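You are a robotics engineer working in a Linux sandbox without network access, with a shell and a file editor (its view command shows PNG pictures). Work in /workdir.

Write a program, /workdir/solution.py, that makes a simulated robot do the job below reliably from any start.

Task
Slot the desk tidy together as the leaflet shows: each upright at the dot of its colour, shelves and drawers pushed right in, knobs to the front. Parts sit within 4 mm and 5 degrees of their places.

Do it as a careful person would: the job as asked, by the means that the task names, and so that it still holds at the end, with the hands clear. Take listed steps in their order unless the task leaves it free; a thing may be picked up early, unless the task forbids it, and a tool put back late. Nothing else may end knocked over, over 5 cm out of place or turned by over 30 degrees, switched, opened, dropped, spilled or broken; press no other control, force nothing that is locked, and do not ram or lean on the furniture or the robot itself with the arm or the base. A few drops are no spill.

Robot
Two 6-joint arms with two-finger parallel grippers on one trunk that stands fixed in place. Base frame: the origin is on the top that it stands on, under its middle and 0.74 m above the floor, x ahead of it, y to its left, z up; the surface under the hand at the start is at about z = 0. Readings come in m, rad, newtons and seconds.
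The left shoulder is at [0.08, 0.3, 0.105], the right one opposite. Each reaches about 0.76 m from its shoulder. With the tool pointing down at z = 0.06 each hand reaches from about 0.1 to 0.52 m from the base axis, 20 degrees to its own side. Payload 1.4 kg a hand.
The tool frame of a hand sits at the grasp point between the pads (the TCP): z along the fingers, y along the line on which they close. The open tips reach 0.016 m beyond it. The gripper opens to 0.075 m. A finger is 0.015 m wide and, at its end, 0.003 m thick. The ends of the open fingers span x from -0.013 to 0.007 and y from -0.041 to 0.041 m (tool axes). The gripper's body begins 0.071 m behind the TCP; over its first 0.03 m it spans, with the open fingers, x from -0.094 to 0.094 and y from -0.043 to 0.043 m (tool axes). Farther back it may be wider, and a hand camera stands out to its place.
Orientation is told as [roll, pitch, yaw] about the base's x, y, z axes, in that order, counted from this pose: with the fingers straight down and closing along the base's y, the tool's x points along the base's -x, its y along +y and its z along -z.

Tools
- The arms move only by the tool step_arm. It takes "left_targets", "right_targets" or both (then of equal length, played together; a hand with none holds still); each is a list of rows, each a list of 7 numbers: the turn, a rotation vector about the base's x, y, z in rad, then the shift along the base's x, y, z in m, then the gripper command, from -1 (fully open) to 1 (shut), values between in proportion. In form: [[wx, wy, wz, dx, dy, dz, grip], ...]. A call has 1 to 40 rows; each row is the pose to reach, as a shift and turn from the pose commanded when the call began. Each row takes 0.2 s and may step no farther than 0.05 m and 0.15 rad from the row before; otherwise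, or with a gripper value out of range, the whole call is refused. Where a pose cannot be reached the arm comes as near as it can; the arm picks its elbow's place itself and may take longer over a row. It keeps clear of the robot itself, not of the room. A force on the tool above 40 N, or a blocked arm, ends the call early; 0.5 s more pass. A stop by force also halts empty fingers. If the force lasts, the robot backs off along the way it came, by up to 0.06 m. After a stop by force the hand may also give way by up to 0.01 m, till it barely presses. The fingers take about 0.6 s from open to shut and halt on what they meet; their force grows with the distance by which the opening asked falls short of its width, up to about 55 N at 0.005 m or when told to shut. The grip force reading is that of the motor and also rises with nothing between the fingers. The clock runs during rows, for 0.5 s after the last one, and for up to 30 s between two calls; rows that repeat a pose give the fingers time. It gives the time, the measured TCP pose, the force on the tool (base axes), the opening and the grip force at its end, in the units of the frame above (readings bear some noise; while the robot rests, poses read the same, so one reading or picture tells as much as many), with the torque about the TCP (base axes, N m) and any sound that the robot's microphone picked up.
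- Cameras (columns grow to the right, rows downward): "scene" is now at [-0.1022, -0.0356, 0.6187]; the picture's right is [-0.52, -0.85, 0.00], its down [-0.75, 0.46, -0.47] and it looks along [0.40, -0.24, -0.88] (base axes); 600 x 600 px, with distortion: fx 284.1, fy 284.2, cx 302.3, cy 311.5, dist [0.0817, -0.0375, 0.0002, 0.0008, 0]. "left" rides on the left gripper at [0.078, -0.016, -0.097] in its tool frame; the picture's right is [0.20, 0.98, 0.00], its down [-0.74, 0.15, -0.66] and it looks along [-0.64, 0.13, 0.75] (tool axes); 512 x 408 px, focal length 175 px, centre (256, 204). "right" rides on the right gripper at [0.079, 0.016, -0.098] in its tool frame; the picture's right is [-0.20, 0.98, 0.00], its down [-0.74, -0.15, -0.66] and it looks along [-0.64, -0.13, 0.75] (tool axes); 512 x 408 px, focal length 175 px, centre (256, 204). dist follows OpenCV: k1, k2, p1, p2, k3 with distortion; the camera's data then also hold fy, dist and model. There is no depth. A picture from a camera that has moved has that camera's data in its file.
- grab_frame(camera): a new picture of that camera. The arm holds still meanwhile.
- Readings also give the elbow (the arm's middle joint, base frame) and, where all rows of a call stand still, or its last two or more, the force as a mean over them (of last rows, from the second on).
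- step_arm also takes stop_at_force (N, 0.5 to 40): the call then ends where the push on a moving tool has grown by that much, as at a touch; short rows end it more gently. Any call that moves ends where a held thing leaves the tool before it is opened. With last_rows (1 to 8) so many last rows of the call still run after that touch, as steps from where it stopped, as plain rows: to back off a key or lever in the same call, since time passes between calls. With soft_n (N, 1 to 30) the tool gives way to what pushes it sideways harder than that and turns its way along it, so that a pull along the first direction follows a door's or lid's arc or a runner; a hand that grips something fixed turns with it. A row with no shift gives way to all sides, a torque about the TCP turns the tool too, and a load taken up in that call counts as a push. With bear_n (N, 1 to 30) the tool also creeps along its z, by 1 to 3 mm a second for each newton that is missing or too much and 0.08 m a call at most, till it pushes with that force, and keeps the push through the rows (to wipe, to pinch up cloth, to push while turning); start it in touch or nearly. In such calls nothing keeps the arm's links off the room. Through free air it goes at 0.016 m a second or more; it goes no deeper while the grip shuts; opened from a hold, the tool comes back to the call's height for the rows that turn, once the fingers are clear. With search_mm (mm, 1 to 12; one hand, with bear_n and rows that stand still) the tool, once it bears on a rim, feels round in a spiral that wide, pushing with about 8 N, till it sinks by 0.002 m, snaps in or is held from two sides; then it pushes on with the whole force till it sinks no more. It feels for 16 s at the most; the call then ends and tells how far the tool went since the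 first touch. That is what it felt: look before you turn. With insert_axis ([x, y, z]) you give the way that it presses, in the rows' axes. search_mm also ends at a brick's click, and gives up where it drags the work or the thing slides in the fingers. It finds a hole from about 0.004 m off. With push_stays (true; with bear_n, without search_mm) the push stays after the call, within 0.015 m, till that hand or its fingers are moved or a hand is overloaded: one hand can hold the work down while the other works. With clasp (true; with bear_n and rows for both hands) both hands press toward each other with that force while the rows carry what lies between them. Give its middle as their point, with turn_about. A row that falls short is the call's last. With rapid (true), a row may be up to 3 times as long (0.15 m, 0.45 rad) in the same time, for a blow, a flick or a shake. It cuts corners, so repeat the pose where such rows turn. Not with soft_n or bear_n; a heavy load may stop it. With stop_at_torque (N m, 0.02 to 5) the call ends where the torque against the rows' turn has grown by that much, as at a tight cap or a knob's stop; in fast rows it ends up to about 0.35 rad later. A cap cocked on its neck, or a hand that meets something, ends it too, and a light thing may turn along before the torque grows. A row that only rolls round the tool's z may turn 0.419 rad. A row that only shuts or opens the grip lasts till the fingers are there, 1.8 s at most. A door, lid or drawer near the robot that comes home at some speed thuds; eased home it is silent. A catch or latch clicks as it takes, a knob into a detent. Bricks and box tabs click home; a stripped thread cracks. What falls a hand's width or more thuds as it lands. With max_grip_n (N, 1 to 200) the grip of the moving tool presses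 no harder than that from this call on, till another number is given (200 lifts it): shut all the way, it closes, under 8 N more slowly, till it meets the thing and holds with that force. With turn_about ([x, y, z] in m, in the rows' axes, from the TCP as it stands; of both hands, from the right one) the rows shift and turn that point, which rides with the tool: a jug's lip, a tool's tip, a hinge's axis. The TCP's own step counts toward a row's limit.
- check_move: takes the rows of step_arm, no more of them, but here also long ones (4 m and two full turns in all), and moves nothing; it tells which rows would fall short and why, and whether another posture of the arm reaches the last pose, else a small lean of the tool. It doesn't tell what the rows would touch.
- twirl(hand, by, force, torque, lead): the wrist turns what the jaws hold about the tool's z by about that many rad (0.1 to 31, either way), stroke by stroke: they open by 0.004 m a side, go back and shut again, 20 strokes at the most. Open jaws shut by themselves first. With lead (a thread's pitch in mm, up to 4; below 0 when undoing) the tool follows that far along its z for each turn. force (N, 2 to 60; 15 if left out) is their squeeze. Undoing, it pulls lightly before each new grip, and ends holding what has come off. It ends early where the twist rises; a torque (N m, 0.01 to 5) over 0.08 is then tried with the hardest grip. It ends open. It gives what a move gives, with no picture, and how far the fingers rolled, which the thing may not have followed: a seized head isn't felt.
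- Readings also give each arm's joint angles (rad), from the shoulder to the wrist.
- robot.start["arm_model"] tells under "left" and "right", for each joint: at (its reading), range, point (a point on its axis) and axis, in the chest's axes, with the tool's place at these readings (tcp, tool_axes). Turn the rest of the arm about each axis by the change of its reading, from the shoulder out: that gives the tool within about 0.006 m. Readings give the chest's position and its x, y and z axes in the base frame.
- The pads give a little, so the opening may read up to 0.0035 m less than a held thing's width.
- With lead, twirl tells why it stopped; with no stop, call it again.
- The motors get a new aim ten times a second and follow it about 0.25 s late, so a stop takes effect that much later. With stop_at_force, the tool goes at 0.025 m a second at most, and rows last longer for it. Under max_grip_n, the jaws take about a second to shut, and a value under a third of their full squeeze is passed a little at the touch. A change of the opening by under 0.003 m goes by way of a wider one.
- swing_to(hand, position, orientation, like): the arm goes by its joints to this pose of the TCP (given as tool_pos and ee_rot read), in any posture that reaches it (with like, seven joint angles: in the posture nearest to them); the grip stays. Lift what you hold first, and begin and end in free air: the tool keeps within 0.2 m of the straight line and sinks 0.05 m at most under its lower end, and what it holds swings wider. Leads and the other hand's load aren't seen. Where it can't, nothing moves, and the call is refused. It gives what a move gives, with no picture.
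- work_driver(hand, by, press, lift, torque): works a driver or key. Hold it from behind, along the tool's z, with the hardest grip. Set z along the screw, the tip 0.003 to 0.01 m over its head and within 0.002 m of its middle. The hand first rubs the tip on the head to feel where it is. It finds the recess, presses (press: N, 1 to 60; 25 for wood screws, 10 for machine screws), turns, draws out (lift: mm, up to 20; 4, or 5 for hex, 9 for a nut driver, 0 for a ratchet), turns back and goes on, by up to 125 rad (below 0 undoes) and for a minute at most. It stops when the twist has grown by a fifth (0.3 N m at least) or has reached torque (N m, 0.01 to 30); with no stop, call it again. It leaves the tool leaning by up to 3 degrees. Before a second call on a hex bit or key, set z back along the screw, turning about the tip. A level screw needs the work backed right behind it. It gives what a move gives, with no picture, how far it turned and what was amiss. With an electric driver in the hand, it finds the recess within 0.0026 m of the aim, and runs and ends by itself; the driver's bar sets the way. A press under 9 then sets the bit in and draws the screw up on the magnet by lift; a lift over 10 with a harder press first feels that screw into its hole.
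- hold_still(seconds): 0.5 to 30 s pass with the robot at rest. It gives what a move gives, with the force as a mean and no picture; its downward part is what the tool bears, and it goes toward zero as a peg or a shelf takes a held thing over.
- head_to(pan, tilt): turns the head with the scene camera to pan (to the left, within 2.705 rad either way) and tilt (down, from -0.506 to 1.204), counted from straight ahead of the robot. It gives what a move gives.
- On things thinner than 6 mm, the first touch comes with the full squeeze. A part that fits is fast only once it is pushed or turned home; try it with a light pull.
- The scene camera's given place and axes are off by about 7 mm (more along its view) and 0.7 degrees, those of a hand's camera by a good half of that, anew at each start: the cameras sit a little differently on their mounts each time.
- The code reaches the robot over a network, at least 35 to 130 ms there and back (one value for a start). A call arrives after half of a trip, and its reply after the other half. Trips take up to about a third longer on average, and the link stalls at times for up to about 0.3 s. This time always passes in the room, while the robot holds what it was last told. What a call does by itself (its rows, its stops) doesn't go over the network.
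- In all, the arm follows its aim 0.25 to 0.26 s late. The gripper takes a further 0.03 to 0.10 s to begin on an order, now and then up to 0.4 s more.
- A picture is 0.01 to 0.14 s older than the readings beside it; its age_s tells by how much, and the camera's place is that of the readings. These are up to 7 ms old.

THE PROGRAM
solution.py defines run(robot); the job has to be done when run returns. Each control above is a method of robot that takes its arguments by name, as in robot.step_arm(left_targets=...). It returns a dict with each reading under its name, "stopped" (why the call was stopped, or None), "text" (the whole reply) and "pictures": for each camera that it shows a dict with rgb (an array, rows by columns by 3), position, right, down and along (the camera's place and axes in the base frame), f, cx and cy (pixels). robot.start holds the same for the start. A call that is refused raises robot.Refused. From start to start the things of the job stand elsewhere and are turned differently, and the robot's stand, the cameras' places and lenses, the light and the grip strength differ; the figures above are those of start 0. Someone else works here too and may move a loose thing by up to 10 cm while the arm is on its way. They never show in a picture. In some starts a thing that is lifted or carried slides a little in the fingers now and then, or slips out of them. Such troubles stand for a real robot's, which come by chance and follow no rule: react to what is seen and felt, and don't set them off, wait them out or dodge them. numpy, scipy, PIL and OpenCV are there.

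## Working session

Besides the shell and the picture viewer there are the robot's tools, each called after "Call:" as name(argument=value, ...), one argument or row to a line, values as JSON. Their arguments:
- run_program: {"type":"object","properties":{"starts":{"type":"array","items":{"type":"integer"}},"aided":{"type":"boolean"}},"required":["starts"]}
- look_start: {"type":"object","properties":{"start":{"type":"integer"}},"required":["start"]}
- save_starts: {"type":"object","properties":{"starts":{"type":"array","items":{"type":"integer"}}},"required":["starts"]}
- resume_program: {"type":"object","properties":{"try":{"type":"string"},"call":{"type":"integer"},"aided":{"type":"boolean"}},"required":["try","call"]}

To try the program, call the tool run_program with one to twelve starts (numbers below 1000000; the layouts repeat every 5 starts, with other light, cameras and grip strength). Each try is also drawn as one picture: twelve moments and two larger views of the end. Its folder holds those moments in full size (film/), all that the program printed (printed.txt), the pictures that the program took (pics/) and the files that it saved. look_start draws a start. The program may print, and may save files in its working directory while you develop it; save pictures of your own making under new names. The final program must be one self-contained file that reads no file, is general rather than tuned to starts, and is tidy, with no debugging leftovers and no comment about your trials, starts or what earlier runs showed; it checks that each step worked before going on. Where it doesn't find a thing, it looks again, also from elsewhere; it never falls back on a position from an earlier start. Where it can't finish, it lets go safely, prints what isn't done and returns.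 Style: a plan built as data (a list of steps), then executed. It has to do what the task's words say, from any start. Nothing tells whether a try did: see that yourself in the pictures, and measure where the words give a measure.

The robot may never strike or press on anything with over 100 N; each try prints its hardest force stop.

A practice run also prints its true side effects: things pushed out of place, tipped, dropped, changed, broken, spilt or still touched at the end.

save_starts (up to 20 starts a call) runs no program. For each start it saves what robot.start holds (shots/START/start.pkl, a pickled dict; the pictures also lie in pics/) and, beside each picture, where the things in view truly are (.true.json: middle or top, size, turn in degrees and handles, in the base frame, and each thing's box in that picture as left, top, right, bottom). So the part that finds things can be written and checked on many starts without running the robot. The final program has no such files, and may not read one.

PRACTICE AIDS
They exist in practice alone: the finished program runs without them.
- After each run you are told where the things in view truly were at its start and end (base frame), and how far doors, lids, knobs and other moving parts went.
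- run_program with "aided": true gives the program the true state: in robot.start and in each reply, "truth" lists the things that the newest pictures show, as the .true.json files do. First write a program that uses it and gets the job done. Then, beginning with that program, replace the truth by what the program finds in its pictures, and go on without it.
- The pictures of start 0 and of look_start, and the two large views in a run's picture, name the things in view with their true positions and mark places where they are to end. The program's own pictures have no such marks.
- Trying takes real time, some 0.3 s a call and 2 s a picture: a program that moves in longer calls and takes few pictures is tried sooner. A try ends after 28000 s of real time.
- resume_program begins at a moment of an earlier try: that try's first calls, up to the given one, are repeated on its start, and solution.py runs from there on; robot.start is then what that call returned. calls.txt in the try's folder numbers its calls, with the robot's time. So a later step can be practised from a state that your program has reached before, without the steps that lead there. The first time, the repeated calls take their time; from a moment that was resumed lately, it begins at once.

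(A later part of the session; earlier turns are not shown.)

```bash
cd /workdir && cat src/f_room.py src/g_arm.py
```

```text
# ---------------------------------------------------------------- the things on the table, and ways round them

class Thing:
    """Something that stands on the table, sits in another thing or is held by an arm.

    seat is its pose in its carrier, or as the last picture showed it; place is the best guess from all
    pictures of where it stands on the table.
    """

    def __init__(self, name, shape):
        self.name, self.shape = name, shape
        self.carrier, self.seat, self.place = None, None, None

    def put(self, carrier, seat):
        self.carrier, self.seat = carrier, seat
        self.place = flattened(seat) if carrier is None else None

    def correct(self, amounts):
        if self.place is not None:
            self.put(None, screw(self.twists @ amounts) @ self.place)

    @property
    def twists(self):
        return freedom(self.place, (1, 1, 0), (0, 0, 1))

    @property
    def pose(self):
        return self.seat if self.carrier is None else self.carrier.pose @ self.seat

    @property
    def root(self):
        return self.carrier.root if isinstance(self.carrier, Thing) else self

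    @property
    def body(self):
        return self.shape, self.pose

    @property
    def obstacle(self):
        return self.shape.hull, self.pose


def rod(first, last, radius):
    """A hull round a straight stretch."""
    ball = np.r_[np.eye(3), -np.eye(3), grid(*[(-0.6, 0.6)] * 3)] * radius
    return Hull(np.r_[first + ball, last + ball])


LINK_RADIUS, CAMERA_RADIUS, FAR = 0.045, 0.022, 0.04
TRUNK = [rod(0 * Z, 0.04 * Z, 0.06), rod(0.04 * Z, np.array([-0.12, 0, 0.6]), 0.04)]
WALL = Hull(grid((0.72, 0.9), (-1.5, 1.5), (0, 1.5)))
UNSEEN = Hull(grid((0.15, 0.55), (-1, 1), (0, 0.15)))
LEAFLET_PROFILE = ((0.505, 0), (0.6, 0.27), (0.8, 0.27), (0.8, 0))


def leaflet_zone(right, left):
    """The room that the leaflet would take along a stretch of the table's back."""
    return Hull(np.array([(x, y, z) for x, z in LEAFLET_PROFILE for y in (right, left)]))


def leaflet_zones(view):
    """The zones at the table's back where a picture does not show bare wood."""
    ys = np.arange(-1, 1, 0.02)
    wood = view.likeness_at(grid(np.arange(0.55, 0.68, 0.02), ys, [0.0]), view.blind)[:, PAINT_INDEX["table"]]
    covered = np.sort(wood.reshape(-1, len(ys)), axis=0)[-2] < 0.5
    ends = np.flatnonzero(np.diff(np.r_[0, covered, 0])).reshape(-1, 2)
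    return [leaflet_zone(ys[first] - 0.05, ys[last - 1] + 0.05) for first, last in ends]


@cache
def gripper_skin(opening_mm):
    """Points all over the fingers and the gripper's body, in the tool's frame."""
    return np.concatenate([Hull(lump).dots((7 if lump[:, 2].min() > -0.07 else 16) * MM)
                           for lump in gripper_lumps(opening_mm * MM)])


def gaps_to(obstacles, points, radius=0):
    """For each of some (hull, pose) pairs: the least distance to each row of points with their radii."""
    gaps, radius = np.full((len(obstacles), len(points)), FAR), np.broadcast_to(radius, points.shape[1])
    by_axis = np.ascontiguousarray(np.moveaxis(points, -1, 0), np.float32)
    reach = (radius + FAR).astype(np.float32)
    for least, (hull, pose) in zip(gaps, obstacles):
        corners, inside = apply(pose, hull.corners).astype(np.float32), True
        for values, low, high in zip(by_axis, corners.min(0), corners.max(0)):
            inside = inside & (values > low - reach) & (values < high + reach)
        row, point = np.nonzero(inside)
        if len(row):
            np.minimum.at(least, row, hull.distance(apply(inverse(pose), points[row, point])) - radius[point])
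    return gaps


class Sweep:
    """How near an arm, with its fingers at some opening and its load, comes to the table and some obstacles."""

    def __init__(self, arm, obstacles, opening, load=()):
        self.link, self.obstacles = arm.link, obstacles
        skin = [gripper_skin(round(opening / MM))] + [apply(seat, shape.hull.dots(12 * MM)) for shape, seat in load]
        stalk = np.linspace(arm.mount[:3, 3], (-0.02, 0, -0.13), 4)
        self.skin = np.concatenate(skin + [stalk])
        self.radius = np.r_[np.zeros(len(self.skin) - 4), [CAMERA_RADIUS] * 4, [LINK_RADIUS] * 13]

    def gaps(self, joints):
        """The distances to each obstacle, the arm's own column and the table (rows), for rows of joint angles."""
        pose, places = self.link.unfold(joints)
        steps = np.linspace(0, 1, 6)[:, None]
        points = np.concatenate([self.skin @ pose[:, :3, :3].transpose(0, 2, 1) + pose[:, None, :3, 3],
                                 places[:, :1] + steps[1:] * (places[:, 1:2] - places[:, :1]),
                                 places[:, 1:2] + steps * (places[:, 2:3] - places[:, 1:2]),
                                 places[:, 3:], (places[:, 2:3] + places[:, 3:]) / 2], axis=1)
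        own = gaps_to([self.link.column], points[:, :len(self.skin)], self.radius[:len(self.skin)])
        return np.vstack([gaps_to(self.obstacles, points, self.radius), own, (points[..., 2] - self.radius).min(1) + 2 * MM])

    def exits(self, joints):
        """Joint angles on straight lines out from a pose: up, and along the gap between the fingers."""
        pose = self.link.pose(joints)
        along = cross(pose[:3, 1], Z)
        poses = [shift(*far * (ahead * along + up * Z)) @ pose @ spin(y=far * lean)
                 for ahead, up in ((0, 1), (1, 0.1), (-1, 0.1), (0.7, 0.7), (-0.7, 0.7))
                 for far in (0.04, 0.1) for lean in (-3, 0, 3)]
        joints = self.link.joints(np.array(poses))
        return joints[leeway(joints) > 0]


class Route:
    """A search for a way through joint space that keeps a margin, or less from what is near at its ends."""

    def __init__(self, sweep, first, last, margin):
        self.sweep, self.ends, self.margin = sweep, np.array([first, last]), margin
        gaps = sweep.gaps(self.ends)
        self.end_margins = np.minimum(gaps - 3 * MM, gaps / 2)[:, None]
        self.random = np.random.default_rng(0)

    def is_free(self, joints):
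        margins = self.end_margins + 0.08 * norm((joints[:, None] - self.ends) * JOINT_LEVER)
        return np.all(self.sweep.gaps(joints) >= np.minimum(margins.min(-1), self.margin), axis=0)

    def joins(self, first, last):
        line = np.linspace(first, last, 2 + int(np.abs(last - first) @ JOINT_LEVER / 0.02))
        return self.is_free(line[2::5]).all() and self.is_free(line).all() if len(line) > 8 else self.is_free(line).all()

    def grow(self, tree):
        """Adds free branches to a tree, which is a list of ways from its root."""
        tips, count = np.array([way[-1] for way in tree]), 24
        chosen = self.random.integers(len(tree))
        line = self.ends[0] + self.random.uniform(0, 1, (count, 1)) * (self.ends[1] - self.ends[0])
        aims = np.r_[line + self.random.normal((0, -0.3, -0.2, -0.2, 0, 0), (0.4, 0.4, 0.4, 0.6, 0.3, 0.4), (count, 6)),
                     self.sweep.exits(tips[chosen])[::1 if len(tree) == 1 else 2]]
        parents = norm((aims[:, None] - tips) * JOINT_LEVER).argmin(1)
        parents[count:] = chosen
        steps = np.clip(aims, JOINT_RANGE[0] + 0.04, JOINT_RANGE[1] - 0.04) - tips[parents]
        steps *= np.minimum(1, 0.2 / (np.abs(steps) @ JOINT_LEVER + 1e-9))[:, None]
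        lines = tips[parents, None] + np.linspace(0.1, 1, 10)[:, None] * steps[:, None]
        reached = self.is_free(lines.reshape(-1, 6)).reshape(-1, 10).cumprod(1).sum(1)
        grown = [tree[parent] + [line[free - 1]] for parent, line, free in zip(parents, lines, reached) if free > 2]
        tree += grown
        return grown

    def shortened(self, way):
        for _ in range(3):
            points = [*np.linspace(way[:-1], way[1:], 3, endpoint=False, axis=1).reshape(-1, 6), way[-1]]
            way, here = [points[0]], 0
            while here < len(points) - 1:
                here = next((k for k in range(len(points) - 1, here + 1, -1) if self.joins(points[here], points[k])), here + 1)
                way.append(points[here])
            way = way[::-1]
        return way[::-1]

    def corners(self, rounds):
        """The corners of a free way, or None."""
        if self.joins(*self.ends):
            return self.ends
        trees = [[[end]] for end in self.ends]
        for side in islice(cycle((0, 1)), rounds):
            grown, others = self.grow(trees[side]), trees[1 - side]
            tips = np.array([way[-1] for way in others])
            for near in [grown[index] for index in self.random.permutation(len(grown))[:8]]:
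                far = others[np.argmin(norm((tips - near[-1]) * JOINT_LEVER) + self.random.uniform(0, 0.15, len(tips)))]
                if self.joins(near[-1], far[-1]):
                    return self.shortened((near + far[::-1])[::1 - 2 * side])
        debug("route failed", self.margin, self.end_margins.min(0), [len(tree) for tree in trees], *self.ends)
        return None


# ---------------------------------------------------------------- moving an arm

WIDEST = 0.075


class Trouble(Exception):
    """A step cannot go on as it was meant to."""


class Arm:
    """One arm, steered by its joints. told is the linkage as the robot takes it, link as the pictures teach it.

    aim is the command, less the arm's sag. way tells in which direction each joint last moved, and
    shunned lists postures that did not work.
    """

    def __init__(self, robot, hand):
        self.robot, self.hand = robot, hand
        self.told, self.link = Linkage(hand), Linkage(hand)
        self.take(robot.start)
        self.aim, self.way = self.joints, np.zeros(6)
        self.width, self.shunned = self.opening, np.empty((0, 6))
        self.given_mount = inverse(self.pose) @ View(robot.start["pictures"][hand]).read
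        self.mount, self.calibrated = self.given_mount, False

    def take(self, reply):
        rotation = Rotation.from_euler("xyz", reply[self.hand + "_ee_rot"]).as_matrix() @ TOOL_DOWN
        self.joints = self.told.joints(frame(rotation, reply[self.hand + "_tool_pos"]))
        self.opening = reply[self.hand + "_opening"]
        self.force = np.array(reply[self.hand + "_contact_force"])
        self.reply = reply

    @property
    def pose(self):
        return self.link.pose(self.joints)

    @property
    def camera(self):
        return self.pose @ self.mount

    @property
    def twists(self):
        return self.link.corrections(self.joints)

    @property
    def give(self):
        """Twists for how far the camera may be bent away from its pose in free air."""
        return np.c_[freedom(self.camera, 0.7, 0.1), self.link.twists(self.joints) * 0.2 * DEG]

    def correct(self, amounts):
        self.link.correct(amounts)

    def shun(self, joints):
        self.shunned = np.vstack([self.shunned, joints])

    def send(self, commands):
        """Plays rows of joint angles; tells whether they all ran."""
        commands = list(np.clip(commands, JOINT_RANGE[0] + 0.005, JOINT_RANGE[1] - 0.005))
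        while commands:
            rows = [self.aim]
            while commands and len(rows) <= 40:
                step = pose_twist(inverse(self.told.pose(rows[-1])) @ self.told.pose(commands[0]))
                size = max(norm(step[:3]) / 0.042, norm(step[3:]) / 0.13)
                rows.append(commands.pop(0) if size <= 1 else rows[-1] + (commands[0] - rows[-1]) / np.ceil(size))
            start, *poses = self.told.pose(np.array(rows))
            grip = np.clip(1 - 2 * self.width / WIDEST, -1, 1)
            targets = [[*turn_vector(pose @ inverse(start)), *(pose - start)[:3, 3], grip] for pose in poses]
            try:
                self.take(self.robot.step_arm(**{self.hand + "_targets": np.array(targets).tolist()}))
            except self.robot.Refused as refusal:
                raise Trouble(f"the {self.hand} arm refuses a move") from refusal
            self.aim = rows[-1]
            trace(self)
            if self.reply["stopped"] or "out of reach" in self.reply["text"]:
                self.shun(self.aim)
                self.aim, self.way = self.joints, np.zeros(6)
            if self.reply["stopped"]:
                return False
        return True

    def follow(self, path):
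        """Goes along rows of joint angles, leading each joint by what its friction swallows."""
        commands, before = [], self.joints
        for joints in path:
            onward = (joints - before) * self.way > 0
            moving = onward | (np.abs(joints - before) > 1.2e-3)
            self.way = np.where(moving, np.sign(joints - before), self.way)
            before = np.where(moving, joints, before)
            commands.append(joints + self.way * self.link.friction(joints))
        return self.send(commands + commands[-1:])

    def move(self, path):
        """Follows a path through free air, and learns the sag from where the joints come to rest."""
        if not self.follow(path):
            raise Trouble(f"the {self.hand} arm was stopped on its way")
        self.aim = np.where(self.way != 0, self.joints + self.way * self.link.friction(self.joints), self.aim)

    def solve(self, poses):
        joints = self.link.joints(np.array(poses))
        if leeway(joints).min() < -0.08:
            raise Trouble(f"the {self.hand} arm cannot reach there")
        return joints

    def straight(self, pose, step=0.008):
        """Joint angles along the straight line to a pose."""
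        start = self.pose
        twist = pose_twist(inverse(start) @ pose)
        count = 1 + int(max(norm(twist[:3]), 0.2 * norm(twist[3:])) / step)
        return self.solve([between(start, pose, (k + 1) / count) for k in range(count)])

    def glide(self, pose, step=0.008):
        self.move(self.straight(pose, step))

    def settle(self, pose, point=(0, 0, 0), tolerance=0.9 * MM):
        """In free air: goes straight to a pose and trims the joints until a point of the tool is there; gives the miss."""
        for _ in range(4):
            self.glide(pose)
            miss = max(norm(apply(self.pose, point) - apply(pose, point)),
                       0.12 * norm(turn_vector(inverse(pose) @ self.pose)))
            debug("  settle", (self.link.joints(pose) - self.joints) * 1000, self.way, round(miss / MM, 2))
            if miss < tolerance:
                break
        return miss

    def press(self, poses, point, forces):
        """In touch: goes on from the first of some poses, the soft joints wound up to push at a point of the tool."""
        path, commands = self.solve(poses), []
        for before, joints, force in zip(path, path[1:], forces[1:]):
            giving = np.linalg.solve(self.link.twists(joints), np.r_[force * 0.3 * MM, 0, 0, 0])
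            lead = np.clip((joints - before + giving) / 6e-4, -1, 1) * self.link.friction(joints)
            commands.append(joints + lead + force @ self.link.levers(joints, point) / STIFFNESS)
        self.way = np.zeros(6)
        if not self.send(commands + commands[-1:]):
            raise Trouble(f"the {self.hand} arm was stopped")

    def relax(self):
        self.way = np.zeros(6)
        self.send([self.joints] * 2)

    def set_fingers(self, width):
        if width != self.width:
            self.width = width
            self.send([self.aim] * 3)

    def find_fingers(self, view):
        """Learns from a picture of the open fingers where the camera truly sits."""
        view.pose = self.given_mount
        fingers = [(Wires(finger_lines(self.hand, self.opening)), np.eye(4))]
        fit = Fit(view, fingers, freedom(view.pose, (3, 3, 5), 0.3), reach=30)
        debug("fingers", self.hand, round(fit.quality, 2), tw(inverse(view.pose) @ inverse(fit.motion) @ view.pose))
        if fit.quality > 0.6:
            self.mount, self.calibrated = inverse(fit.motion) @ self.given_mount, True

    def look(self):
        view = View(self.robot.grab_frame(camera=self.hand)["pictures"][self.hand])
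        self.joints = self.told.joints(view.read @ inverse(self.given_mount))
        if not self.calibrated and self.opening > 0.06:
            self.find_fingers(view)
        view.pose = self.camera
        view.blind = view.covered(apply(self.pose, gripper_lumps(self.opening)), 1)
        return view

    def hulls(self):
        pose, places = self.link.unfold(self.joints)
        links = [rod(first, last, LINK_RADIUS) for first, last in zip(places, places[1:])]
        hand = Hull(np.r_[gripper_lumps(self.opening).reshape(-1, 3), self.mount[None, :3, 3] + (0.02, 0, 0)])
        return [(hull, np.eye(4)) for hull in links] + [self.link.column, (hand, pose)]


class Head:
    """The scene camera, with what the pictures teach about how it sits."""

    def __init__(self, robot, arms):
        self.robot, self.arms = robot, arms
        self.read, self.fix = np.eye(4), np.eye(4)

    @property
    def camera(self):
        return self.read @ self.fix

    @property
    def twists(self):
        return freedom(self.camera, 1, 1)

    @property
    def give(self):
        return freedom(self.camera, 0.7, 0.1)

    def correct(self, amounts):
        self.fix = self.fix @ twist_pose(amounts * np.repeat((MM, DEG), 3))

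    def look(self):
        view = View(self.robot.grab_frame(camera="scene")["pictures"]["scene"])
        self.read = view.read
        view.pose = self.camera
        view.blind = view.covered([apply(pose, hull.corners) for arm in self.arms for hull, pose in arm.hulls()], 4)
        return view
```

```bash
cd /workdir && cat src/h_bench.py src/i_survey.py src/j_kinds.py
```

```text
# ---------------------------------------------------------------- what is known of the table

PARKED = np.array([-0.3, -0.87, 1.9, -0.5, 1.57, 0.0])
PARKED_ARM = Hull(grid((-0.2, 0.14), (0.22, 0.38), (0, 0.7)))
SHELVES = ("shelf 1", "shelf 2", "shelf 3")
STANDING = ("base", "long holder", "short holder", "shelf rest", "pink drawer", "mint drawer", "purple drawer")
SURE, LIKELY = 0.72, 0.41


def grip_pose(point, facing, lean):
    """A tool pose at a point (mm): camera facing that way round z, fingers leaning the same way (degrees)."""
    return at(*point) @ spin(z=facing * DEG) @ spin(y=-lean * DEG) @ frame(TOOL_DOWN)


def hand_room(arm, poses):
    """For many tool poses: the joints' leeway, or less near the robot's own body and in shunned postures."""
    joints = arm.link.joints(poses)
    told, places = arm.told.unfold(np.nan_to_num(joints))
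    points = np.stack([places[..., 2, :], places[..., 3, :], (told @ arm.mount)[..., :3, 3], told[..., :3, 3]], axis=-2)
    trunk = np.hypot(points[..., 0] + 0.22 * np.maximum(points[..., 2] - 0.04, 0), points[..., 1]) - 0.04
    gaps = np.min([trunk, COLUMN.distance(points - arm.told.foot),
                   PARKED_ARM.distance(points * (1, -arm.link.side, 1))], axis=0)
    gaps -= (LINK_RADIUS, LINK_RADIUS, CAMERA_RADIUS, 0.03)
    shunned = np.any(norm((joints[..., None, :] - arm.shunned) * JOINT_LEVER) < 0.025, axis=-1)
    return np.minimum(np.minimum(leeway(joints), 4 * gaps.min(-1)), np.where(shunned, -0.035, 1))


def unpacked_kit():
    """All things by name, the parts sitting in their holders."""
    shapes = {"base": base_shape(), "back board": board_shape(), "panda rail": rail_shape(),
              "lemon panel": panel_shape(), "shelf rest": rest_shape(),
              "long holder": Shape([block(-125, 125, -55, 55, 0, 20, "pine")]),
              "short holder": Shape([block(-80, 80, -50, 50, 0, 20, "pine")])}
    for colour, grooves in zip(SLOT_X, ((0, 1), (1, "panel"), ("panel", 2), (2, 0))):
        shapes[colour + " upright"] = upright_shape(colour, *grooves)
    shapes.update({name: shelf_shape() for name in SHELVES})
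    shapes.update({paint + " drawer": drawer_shape(paint) for paint in ("pink", "mint", "purple")})
    things = {name: Thing(name, shape) for name, shape in shapes.items()}
    for name, seat in (("lemon panel", at(0, -36, 5)), ("panda rail", at(0, 0, 5)), ("back board", at(0, 36, 0))):
        things[name].put(things["long holder"], seat)
    for colour, x in zip(SLOT_X, (-57, -19, 19, 57)):
        things[colour + " upright"].put(things["short holder"], at(x))
    for name, x in zip(SHELVES, (-88, 0, 88)):
        things[name].put(things["shelf rest"], at(x, 0, 14))
    return things


class Doubt:
    """The joint uncertainty (mm, degrees) of the arms' offsets, the scene camera's seat and the things' places."""

    def __init__(self, spreads):
        ends = np.cumsum([len(values) for values in spreads.values()])
        self.span = {owner: np.arange(end - len(spreads[owner]), end) for owner, end in zip(spreads, ends)}
        self.matrix = np.diag(np.concatenate(list(spreads.values())) ** 2.0)

    def widen(self, owner, spreads):
        self.matrix[self.span[owner], self.span[owner]] += np.square(spreads)

    def rows(self, eye, thing):
        """How each error would move a thing in the picture of a camera, as twists."""
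        rows = np.zeros((6, len(self.matrix)))
        rows[:, self.span[eye]], rows[:, self.span[thing]] = -eye.twists, thing.twists
        return rows

    def spreads(self, owner):
        """Independent corrections (columns), each one spread large."""
        return np.linalg.cholesky(self.matrix[np.ix_(self.span[owner], self.span[owner])])

    def tilt(self, eye):
        """By how many degrees a camera may be turned from its pose."""
        return np.linalg.norm(eye.twists[3:] @ self.spreads(eye)) / np.sqrt(3) / DEG

    def explains(self, eye, thing, twist, noise):
        rows = self.rows(eye, thing)
        return twist @ np.linalg.solve(rows @ self.matrix @ rows.T + noise, twist) < 20

    def learn(self, eye, thing, twist, noise):
        """Shares out a seen misplacement among its likely causes; a surprising one means that the thing moved."""
        rows = self.rows(eye, thing)
        for spread in (0, 3, 10, 60):
            self.widen(thing, (spread, spread, spread / 2))
            if self.explains(eye, thing, twist, noise):
                break
        else:
            rows[:, self.span[eye]] = 0
        expected = rows @ self.matrix @ rows.T + noise
        debug("  learn", thing.name, spread, round(twist @ np.linalg.solve(expected, twist), 1))
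        gain = np.linalg.solve(expected, rows @ self.matrix).T
        self.matrix = self.matrix - gain @ expected @ gain.T
        for owner, span in self.span.items():
            owner.correct(gain[span] @ twist)


class Bench:
    """The arms, the things, and the looking and travelling that every step needs.

    hold is the hold on the part that is being carried, if any; fitted tells which part each step has put in.
    """

    def __init__(self, robot):
        self.robot = robot
        self.arms = [Arm(robot, hand) for hand in HANDS]
        self.things = unpacked_kit()
        self.base, self.hold, self.fitted = self.things["base"], None, {}
        self.head, self.zones = Head(robot, self.arms), [leaflet_zone(-1, 1)]
        self.doubt = Doubt({self.head: (6, 6, 9, 0.7, 0.7, 0.7),
                            **{arm: (0.7, 0.7, 1, 3, 2.3, 3.3, 2, 2, 2) for arm in self.arms},
                            **{thing: (0, 0, 0) for thing in self.things.values()}})

    def known(self):
        return [thing for thing in self.things.values() if thing.root.seat is not None]

    def standing(self):
        return [thing for thing in self.known() if thing.carrier is None]

    def carried(self, carrier):
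        return [thing for thing in self.things.values() if thing.carrier is carrier]

    def loose(self, names):
        """Those of some parts that are not in the tidy yet."""
        return [self.things[name] for name in names if self.things[name].carrier is not self.base]

    def group(self, root, pose):
        """The bodies of a thing and of what sits in it, if it stood at a pose."""
        return [(root.shape, pose)] + [(thing.shape, pose @ thing.seat) for thing in self.carried(root)]

    def strangers(self, root):
        return [thing.body for thing in self.known() if thing.root is not root]

    def other(self, arm):
        return self.arms[1 - self.arms.index(arm)]

    def obstacles(self, but=()):
        unseen = [UNSEEN] * (len(self.known()) < len(self.things))
        fixtures = [(hull, np.eye(4)) for hull in (*TRUNK, WALL, *self.zones, *unseen)]
        return fixtures + [thing.obstacle for thing in self.known() if thing not in but]

    # ------------------------------------------------------------ travelling

    def travel(self, arm, joints):
        load = self.carried(arm)
        sweep = Sweep(arm, self.obstacles(load) + self.other(arm).hulls(), max(arm.opening, arm.width),
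                      [(thing.shape, thing.seat) for thing in load])
        for margin, rounds in ((0.025, 24), (0.016, 50), (0.009, 120)):
            corners = Route(sweep, arm.joints, joints, margin).corners(rounds)
            if corners is not None:
                break
        else:
            raise Trouble(f"there is no free way for the {arm.hand} arm")
        debug("travel", arm.hand, margin, len(corners), round(norm(np.diff(corners, axis=0) * JOINT_LEVER).sum(), 2), joints)
        path = []
        for first, last in zip(corners, corners[1:]):
            count = 4 + int(norm((last - first) * JOINT_LEVER) / 0.026)
            path += list(first + np.sin(np.linspace(0, np.pi / 2, count + 1)[1:, None]) ** 2 * (last - first))
        arm.move(path)

    def park(self, arm):
        if np.abs(arm.joints - PARKED).max() > 0.15:
            self.travel(arm, PARKED)

    def stand_back(self):
        for arm in self.arms:
            self.park(arm)

    def reach(self, arm, pose):
        """Takes a hand to a pose, or one leaned a little from it, with the other arm out of the way."""
        self.park(self.other(arm))
        self.travel(arm, arm.solve(arm.link.eased(pose)))

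    # ------------------------------------------------------------ looking

    def stand(self, thing, pose, spread):
        """Takes a thing to stand at a pose, give or take some millimetres."""
        thing.put(None, pose)
        self.doubt.widen(thing, (spread, spread, spread / 2))

    def locate(self, view, root, area, tilt):
        """The likeliest pose of a thing in an area of the table, and the share of its outline that is found there."""
        others, found = self.strangers(root), [(0.0, 0.0, np.eye(4))]
        hidden = view.blind | view.covered([apply(pose, shape.hull.corners) for shape, pose in others], 0)
        turned = spin(z=-np.pi / 2 if root.place is None else heading(root.place))
        for colour, place in likely_places(view, self.group(root, turned), hidden, area, 4):
            place = place @ turned
            pixels_per_mm = MM * view.focal[0] / norm(view.pose[:3, 3] - apply(place, root.shape.middle))
            fit = Fit(view, self.group(root, place), freedom(place, (4 + tilt, 4 + tilt, 4 * tilt), (tilt, tilt, 5)), others,
                      round(4 + (8 + 3 * tilt) * pixels_per_mm))
            if colour > 0.12 and fit.count > 30:
                found.append((fit.quality + colour, fit.quality, fit.motion @ place))
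            debug("   candidate", round(colour, 2), round(fit.quality, 2), fit.count, tw(place), tw(fit.motion @ place))
        _, quality, pose = max(found, key=lambda entry: entry[0])
        debug("locate", root.name, round(quality, 2), tw(pose))
        return pose, quality

    def find(self, eye, view, root, area=None, play=1):
        """Finds a standing thing in a camera's picture and learns from that; gives the share of its outline seen.

        It is sought where it stood, then in an area of the table (two corners) or else round its old place.
        play is how much the camera may be bent away from its pose, counted from that of a hand in free air.
        """
        noise = eye.give @ eye.give.T * play ** 2

        def aligned():
            view.pose = eye.camera
            rows, loose = self.doubt.rows(eye, root), freedom(root.place, (3, 3, 0), (0, 0, 1.2))
            spread = rows @ self.doubt.matrix @ rows.T + noise + loose @ loose.T
            fit = Fit(view, self.group(root, root.place), np.linalg.cholesky(spread), self.strangers(root),
                      6 if eye is self.head else 16)
            debug("find", getattr(eye, "hand", "head"), root.name, round(fit.quality, 2), fit.count, tw(inverse(root.place) @ fit.motion @ root.place))
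            keep("find", view, self.group(root, root.place), self.strangers(root), fit)
            return fit

        fit = None if root.place is None else aligned()
        if fit is None or fit.quality < 0.6:
            area = root.place[:2, 3] + [[-0.13], [0.13]] if area is None else area
            pose, quality = self.locate(view, root, area, max(self.doubt.tilt(eye), 0.7))
            if quality > max(LIKELY, fit.quality + 0.08 if fit else 0):
                debug("PLACED", root.name, tw(pose), tw(root.place) if fit else "")
                if fit is None or not self.doubt.explains(eye, root, unscrew(pose @ inverse(root.place)), 25 * noise):
                    self.stand(root, pose, 60)
                self.doubt.learn(eye, root, unscrew(pose @ inverse(root.place)), 25 * noise)
                fit = aligned()
        if fit is None or not fit.is_likely:
            return 0.0
        seen = inverse(view.pose) @ fit.motion @ root.place
        self.doubt.widen(root, (0.3, 0.3, 0.1))
        self.doubt.widen(eye, 0.01 if eye is self.head else 0.08)
        self.doubt.learn(eye, root, unscrew(fit.motion), (fit.doubt + noise) * (SURE / fit.quality) ** 4)
        view.pose = eye.camera
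        root.seat = root.place if eye is self.head else view.pose @ seen
        debug("  offsets", eye.link.offsets / DEG if eye is not self.head else tw(eye.fix), "place", tw(root.place)[[0, 1, 5]], "seen", tw(inverse(root.place) @ root.seat))
        return fit.quality

    def glance(self, area=None):
        """Looks over the whole table for things that are no longer where they were."""
        view = self.head.look()
        for root in self.standing():
            self.find(self.head, view, root, area)
        self.zones = leaflet_zones(view)
        debug("zones", [zone.bounds[:, 1].round(2) for zone in self.zones])

    def sight(self, arm, root, play=1):
        """Finds a standing thing in a new picture of a hand's camera, and gives that picture or None."""
        view = arm.look()
        if self.doubt.tilt(arm) > 1.2:
            spreads, groups = self.doubt.spreads(arm), [self.group(thing, thing.place) for thing in self.standing()]
            arm.correct(spreads @ likely_bearing(view, groups, arm.twists @ spreads))
            debug("bearing", arm.hand, arm.link.offsets / DEG)
        return view if self.find(arm, view, root, play=play) else None

    def refit(self, view, part, *spreads):
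        """Corrects a part's seat by a picture, trying wider (mm, degrees) spreads as needed; tells if it was found."""
        others, fits = [thing.body for thing in self.known() if thing is not part], []
        pixels_per_mm = MM * view.focal[0] / norm(view.pose[:3, 3] - apply(part.pose, part.shape.middle))
        for shifts, turns in spreads:
            reach = round(3 + 2 * pixels_per_mm * (np.max(shifts) + np.max(turns)))
            fits.append(Fit(view, [part.body], freedom(part.pose, shifts, turns), others, reach))
            debug("  refit", part.name, round(fits[-1].quality, 2), fits[-1].count, tw(inverse(part.pose) @ fits[-1].motion @ part.pose))
            keep("refit", view, [part.body], others, fits[-1])
            if fits[-1].quality > SURE:
                break
        fit = fits[int(np.argmax([fit.quality - 0.04 * rank for rank, fit in enumerate(fits)]))]
        if fit.quality > 0.35:
            part.seat = part.seat @ inverse(part.pose) @ fit.motion @ part.pose
        return fit.quality > 0.35

    def viewpoints(self, point, size=0.0, facing=None, best_lean=15):
        """Hands and free poses, the best first, from which a thing of some size at a point can be seen."""
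        options = []
        for arm, swing, lean, far in product(self.arms, range(-80, 81, 20), range(-15, 61, 15), (0.07, 0.11, 0.17)):
            outward = (point - arm.link.foot)[:2]
            ahead = np.arctan2(outward[1], outward[0]) if facing is None else facing
            pose = grip_pose(point / MM, ahead / DEG + swing, lean) @ shift(-0.2 * size, 0, -far)
            room = hand_room(arm, pose)
            if room > 0.05 and not self.carried(arm):
                cost = 0.003 * abs(lean - best_lean) + 0.002 * abs(swing) + 0.6 * abs(far - 0.1) + 0.3 * norm(outward)
                options.append((cost - min(room, 0.15), arm, pose))
        given = []
        for _, arm, pose in sorted(options, key=lambda option: option[0]):
            if all(apart(pose, earlier) > 0.08 for earlier in given) and \
                    Sweep(arm, self.obstacles(), arm.width).gaps(arm.solve([pose])).min() > 0.025:
                given.append(pose)
                yield arm, pose

    def inspect(self, root, accept=lambda view: True):
        """Looks at a standing thing from close by, from several sides if need be."""
        height = max(apply(pose, shape.hull.corners)[:, 2].max() for shape, pose in self.group(root, np.eye(4)))
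        for _ in range(2):
            for arm, pose in islice(self.viewpoints(apply(root.pose, 0.7 * height * Z), height), 3):
                self.reach(arm, pose)
                view = self.sight(arm, root)
                if view and accept(view):
                    return
            self.stand_back()
            self.glance(TABLE)
        raise Trouble(f"the {root.name} cannot be made out")


# ---------------------------------------------------------------- the first look round

ASIDE = np.array([0.9, 0.6, 0.7, 1.3, 1.57, 0.0])


def clear_the_view(bench):
    for arm in bench.arms:
        arm.find_fingers(View(bench.robot.start["pictures"][arm.hand]))
        arm.glide(arm.link.eased(shift(z=0.09) @ arm.pose), 0.015)
        arm.glide(arm.link.eased(shift(z=0.03) @ arm.pose, 0.3), 0.02)
    bench.stand_back()


def views_of_the_table(bench):
    """Cameras in turn, with the area to search: the head with the arms moved aside or itself turned, then the hands."""
    pan, tilt = bench.robot.start["head pan, tilt"]
    yield bench.head, TABLE
    for arm in sorted(bench.arms, key=lambda arm: -arm.link.side * pan):
        bench.travel(arm, ASIDE)
        yield bench.head, TABLE
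        bench.park(arm)
    for swing in (0.6, -0.6, 0):
        bench.robot.head_to(pan=pan + swing, tilt=tilt)
        yield bench.head, TABLE
    for y in sorted((0, -0.3, 0.3, -0.6, 0.6), key=lambda y: -y * pan):
        for arm, pose in islice(bench.viewpoints(np.array([0.3, y, 0.14]), 0.2), 2):
            bench.reach(arm, pose)
            yield arm, np.c_[TABLE[:, 0], (y - 0.25, y + 0.25)]


def sort_uprights(bench, view):
    """Reads the colour on top of each upright in the holder; tells whether all four are plain."""
    uprights = [bench.things[colour + " upright"] for colour in SLOT_X]
    seats, mark = [upright.seat for upright in uprights], grid((-1.5, 0, 1.5), (5, 9, 13), [148]) * MM
    votes = np.array([view.likeness_at(apply(upright.pose, mark), view.blind).mean(0) for upright in uprights])
    votes = votes[:, [PAINT_INDEX[colour] for colour in SLOT_X]]
    order = max(permutations(range(4)), key=lambda order: votes[order, range(4)].sum())
    debug("colours", order, votes[order, range(4)], votes.sum())
    for upright, place in zip(uprights, order):
        upright.seat = seats[place]
    return np.sort(votes[order, range(4)])[1] > 0.15


def survey(bench, step):
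    clear_the_view(bench)
    missing, doubtful = [bench.things[name] for name in STANDING], []
    for eye, area in views_of_the_table(bench):
        view = eye.look()
        for root in missing:
            if 0 < bench.find(eye, view, root, area) < (0.5 if eye is bench.head else 1):
                doubtful.append(root)
        missing = [root for root in missing if root.place is None]
        if not missing:
            break
    else:
        raise Trouble("not found: " + ", ".join(root.name for root in missing))
    for root in doubtful:
        bench.inspect(root)
    bench.inspect(bench.things["short holder"], partial(sort_uprights, bench))
    bench.inspect(bench.base)


# ---------------------------------------------------------------- how each kind of part is held and fitted

@dataclass(frozen=True, eq=False)
class Grip:
    """The tool's pose on a part, the fingers' opening round it and on it (mm), and the most that it is worth."""

    pose: np.ndarray
    opening: float
    thickness: float
    worth: float = 0.25


@dataclass(frozen=True, eq=False)
class Kind:
    """Lengths are in mm and angles in degrees; poses and points are in the part's own frame.

    end is the middle of the end that goes in first, with x across the part's thickness, y along the end and
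    z the way in. half is that end's half size, and depth the way from the slot's mouth to home.
    """

    grips: list
    lift: float
    end: np.ndarray = None
    half: tuple = (0, 0)
    depth: float = 0
    least_hold: float = 0
    run_up: float = 6
    stand_off: float = 0
    corners: tuple = ((1, 1), (-1, -1), (1, -1), (-1, 1))
    tilt: tuple = (6, 0)
    inset: tuple = (3, 0)
    backing: float = 0
    weigh: float = 0
    touch: tuple = (1.5, 1.5)
    force: float = 1.5
    wiggle: float = 0.7
    push_at: tuple = None
    spare_grips: tuple = ()
    offsets: tuple = (0, 0, -1, 1, 1, -1, 0, 0)
    straddle: float = 0

    @property
    def slides_level(self):
        return abs(self.end[2, 2]) < 0.5


def end_frame(point, across, way):
    return at(*point) @ frame(np.c_[across, cross(way, across), way])


def plate_grips(opening, *rows):
    """Grips from above on a plate that faces y, looking along it either way: (offset, height, lean)."""
    return [Grip(grip_pose((side * x, 0, z), 90 - 90 * side, lean), opening, 6) for x, z, lean in rows for side in (1, -1)]


def tip_grips(point, leans, *sizes, facing=90):
    """Grips told by the point where the fingertips come."""
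    return [Grip(grip_pose(point, facing, lean) @ at(z=-16), *sizes) for lean in leans]


def slot_grips(x, y, leans, *sizes):
    """Grips on the base with the fingers in two of its slots."""
    return [Grip(grip_pose((x, side * y - 3, 24), -90 * side, lean), *sizes) for lean in leans for side in (-1, 1)]


BASE = Kind(slot_grips(0, 0, (0, 12, 22, 30, -15), 69, 64) + slot_grips(-66.5, 0, (0, 15, -15), 56, 51, 0.06)
            + slot_grips(66.5, 0, (0, 15, -15), 56, 51, 0.06), 25)
BOARD = Kind(plate_grips(24, *[(-10, 92, lean) for lean in (12, 0, 25)], *[(-10, 108, lean) for lean in (38, -12, 50)],
                         (-50, 92, 12), (-50, 108, 38)), 26,
             end_frame((0, 0, 6), Y, -Z), (3, 80), 14, 14, tilt=(7, 3), inset=(3, 4), push_at=(0, 0, 124))
BOARD_TOP = replace(BOARD, end=end_frame((0, -3, 116), X, -Y), depth=6, force=1, push_at=(0, 3, 118))
UPRIGHT = Kind([Grip(grip_pose((0, y, z), facing, lean), 24, 9) for y, z, facing, lean in (
    (-8, 122, 90, 12), (-8, 124, 90, 0), (-12, 118, 90, 25), (-15, 115, 90, 37), (-20, 110, 90, 50), (-25, 105, 90, 62),
    (8, 126, -90, 0), (8, 126, -90, 15), (8, 126, -90, 30))], 26,
    end_frame((0, -3, 6), X, -Z), (4.5, 33), 14, 14, stand_off=25, corners=((1, 1), (-1, 1)), tilt=(7, 7), inset=(3, 0), backing=6, wiggle=1.2, push_at=(0, 9, 148))
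RAIL = Kind(plate_grips(24, (0, 48, 15), (0, 48, 0), (-10, 42, 15), (0, 48, 30), (0, 48, 45), (0, 50, 55), (0, 35, 0), (0, 35, 12), (-60, 32, 30), (-60, 32, 45)), 26,
            end_frame((0, 0, 14), Y, -Z), (3, 100), 14, 12, run_up=20, tilt=(8, 0), wiggle=0.5, push_at=(0, 0, 66),
            offsets=(0, 2, -2, 0, -3.5, 3.5, 1, -1), straddle=14)
PANEL = Kind(plate_grips(22, (0, 56, 28), (-10, 58, 15), (-15, 45, 15), (-15, 45, 30), (-22, 68, 0), (0, 56, 45), (-20, 34, 15), (8, 35, 0), (0, 35, 10)), 26,
             end_frame((0, 0, 0), Y, -Z), (3, 35), 103, 25, run_up=8, corners=((1, 1),), tilt=(1.5, 0), inset=(2, 0), touch=(-1, 0), push_at=(0, 0, 62))
SHELF = Kind([grip for lean, y in ((25, -39), (15, -39), (35, -37), (5, -38), (45, -34.5))
              for grip in tip_grips((0, y, -5), [lean], 72, 57)], 22,
             end_frame((0, 45, 3), -Z, Y), (3, 28.5), 90, 22,
             corners=((1, 1), (-1, 1)), tilt=(7, 0), touch=(3, 1), force=1, wiggle=1.2, push_at=(0, -45, 3),
             spare_grips=tip_grips((0, 38, -2), (0, -15, 15, -30), 72, 57) + tip_grips((0, 0, 2), (0, 15, 30, -15), 72, 57, 0.03))
DRAWER = Kind(tip_grips((0, -32, 8), (25, 35, 15, 45, 5), 68, 49), 22, end_frame((0, 44, 17.5), X, Y), (24.5, 17.5), 89, 34,
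              corners=((1, 1), (-1, 1)), tilt=(6, 6), inset=(2, 5), weigh=0.8, touch=(4, 0.6), force=1, push_at=(0, -56, 18),
              spare_grips=tip_grips((0, 0, 8), (0, 20, -20, 40), 68, 49) + tip_grips((0, 30, 8), (0, -20, -35), 68, 49)
              + [grip for x in (-23, 23) for grip in tip_grips((x, 0, 19), (0, 20, -20, 40), 16, 3, 0.05)]
              + [grip for facing in (0, 180) for grip in tip_grips((0, 42.5, 19), (0, 20), 16, 3, 0.05, facing=facing)])


@dataclass(frozen=True, eq=False)
class Step:
    """One line of the plan: an action, and for a part: which ones would do, their kind and the home in the base."""

    title: str
    action: object
    parts: tuple = ()
    kind: Kind = None
    home: np.ndarray = None

    @cached_property
    def mouth(self):
        """Where the part's leading end enters, in the base's frame."""
        return self.home @ self.kind.end @ at(z=-self.kind.depth)

    def seat(self, depth, corner=(0, 0)):
        """The part's pose in the base at some depth, tilted so that a corner leads."""
        tilt = np.multiply(self.kind.tilt, corner) * DEG
        return self.mouth @ at(z=depth) @ spin(tilt[1], -tilt[0]) @ inverse(self.kind.end)

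    def depth_of(self, seat):
        """How far in the middle of the leading end is, for a pose of the part in the base."""
        return (inverse(self.mouth) @ seat @ self.kind.end)[2, 3] / MM
```

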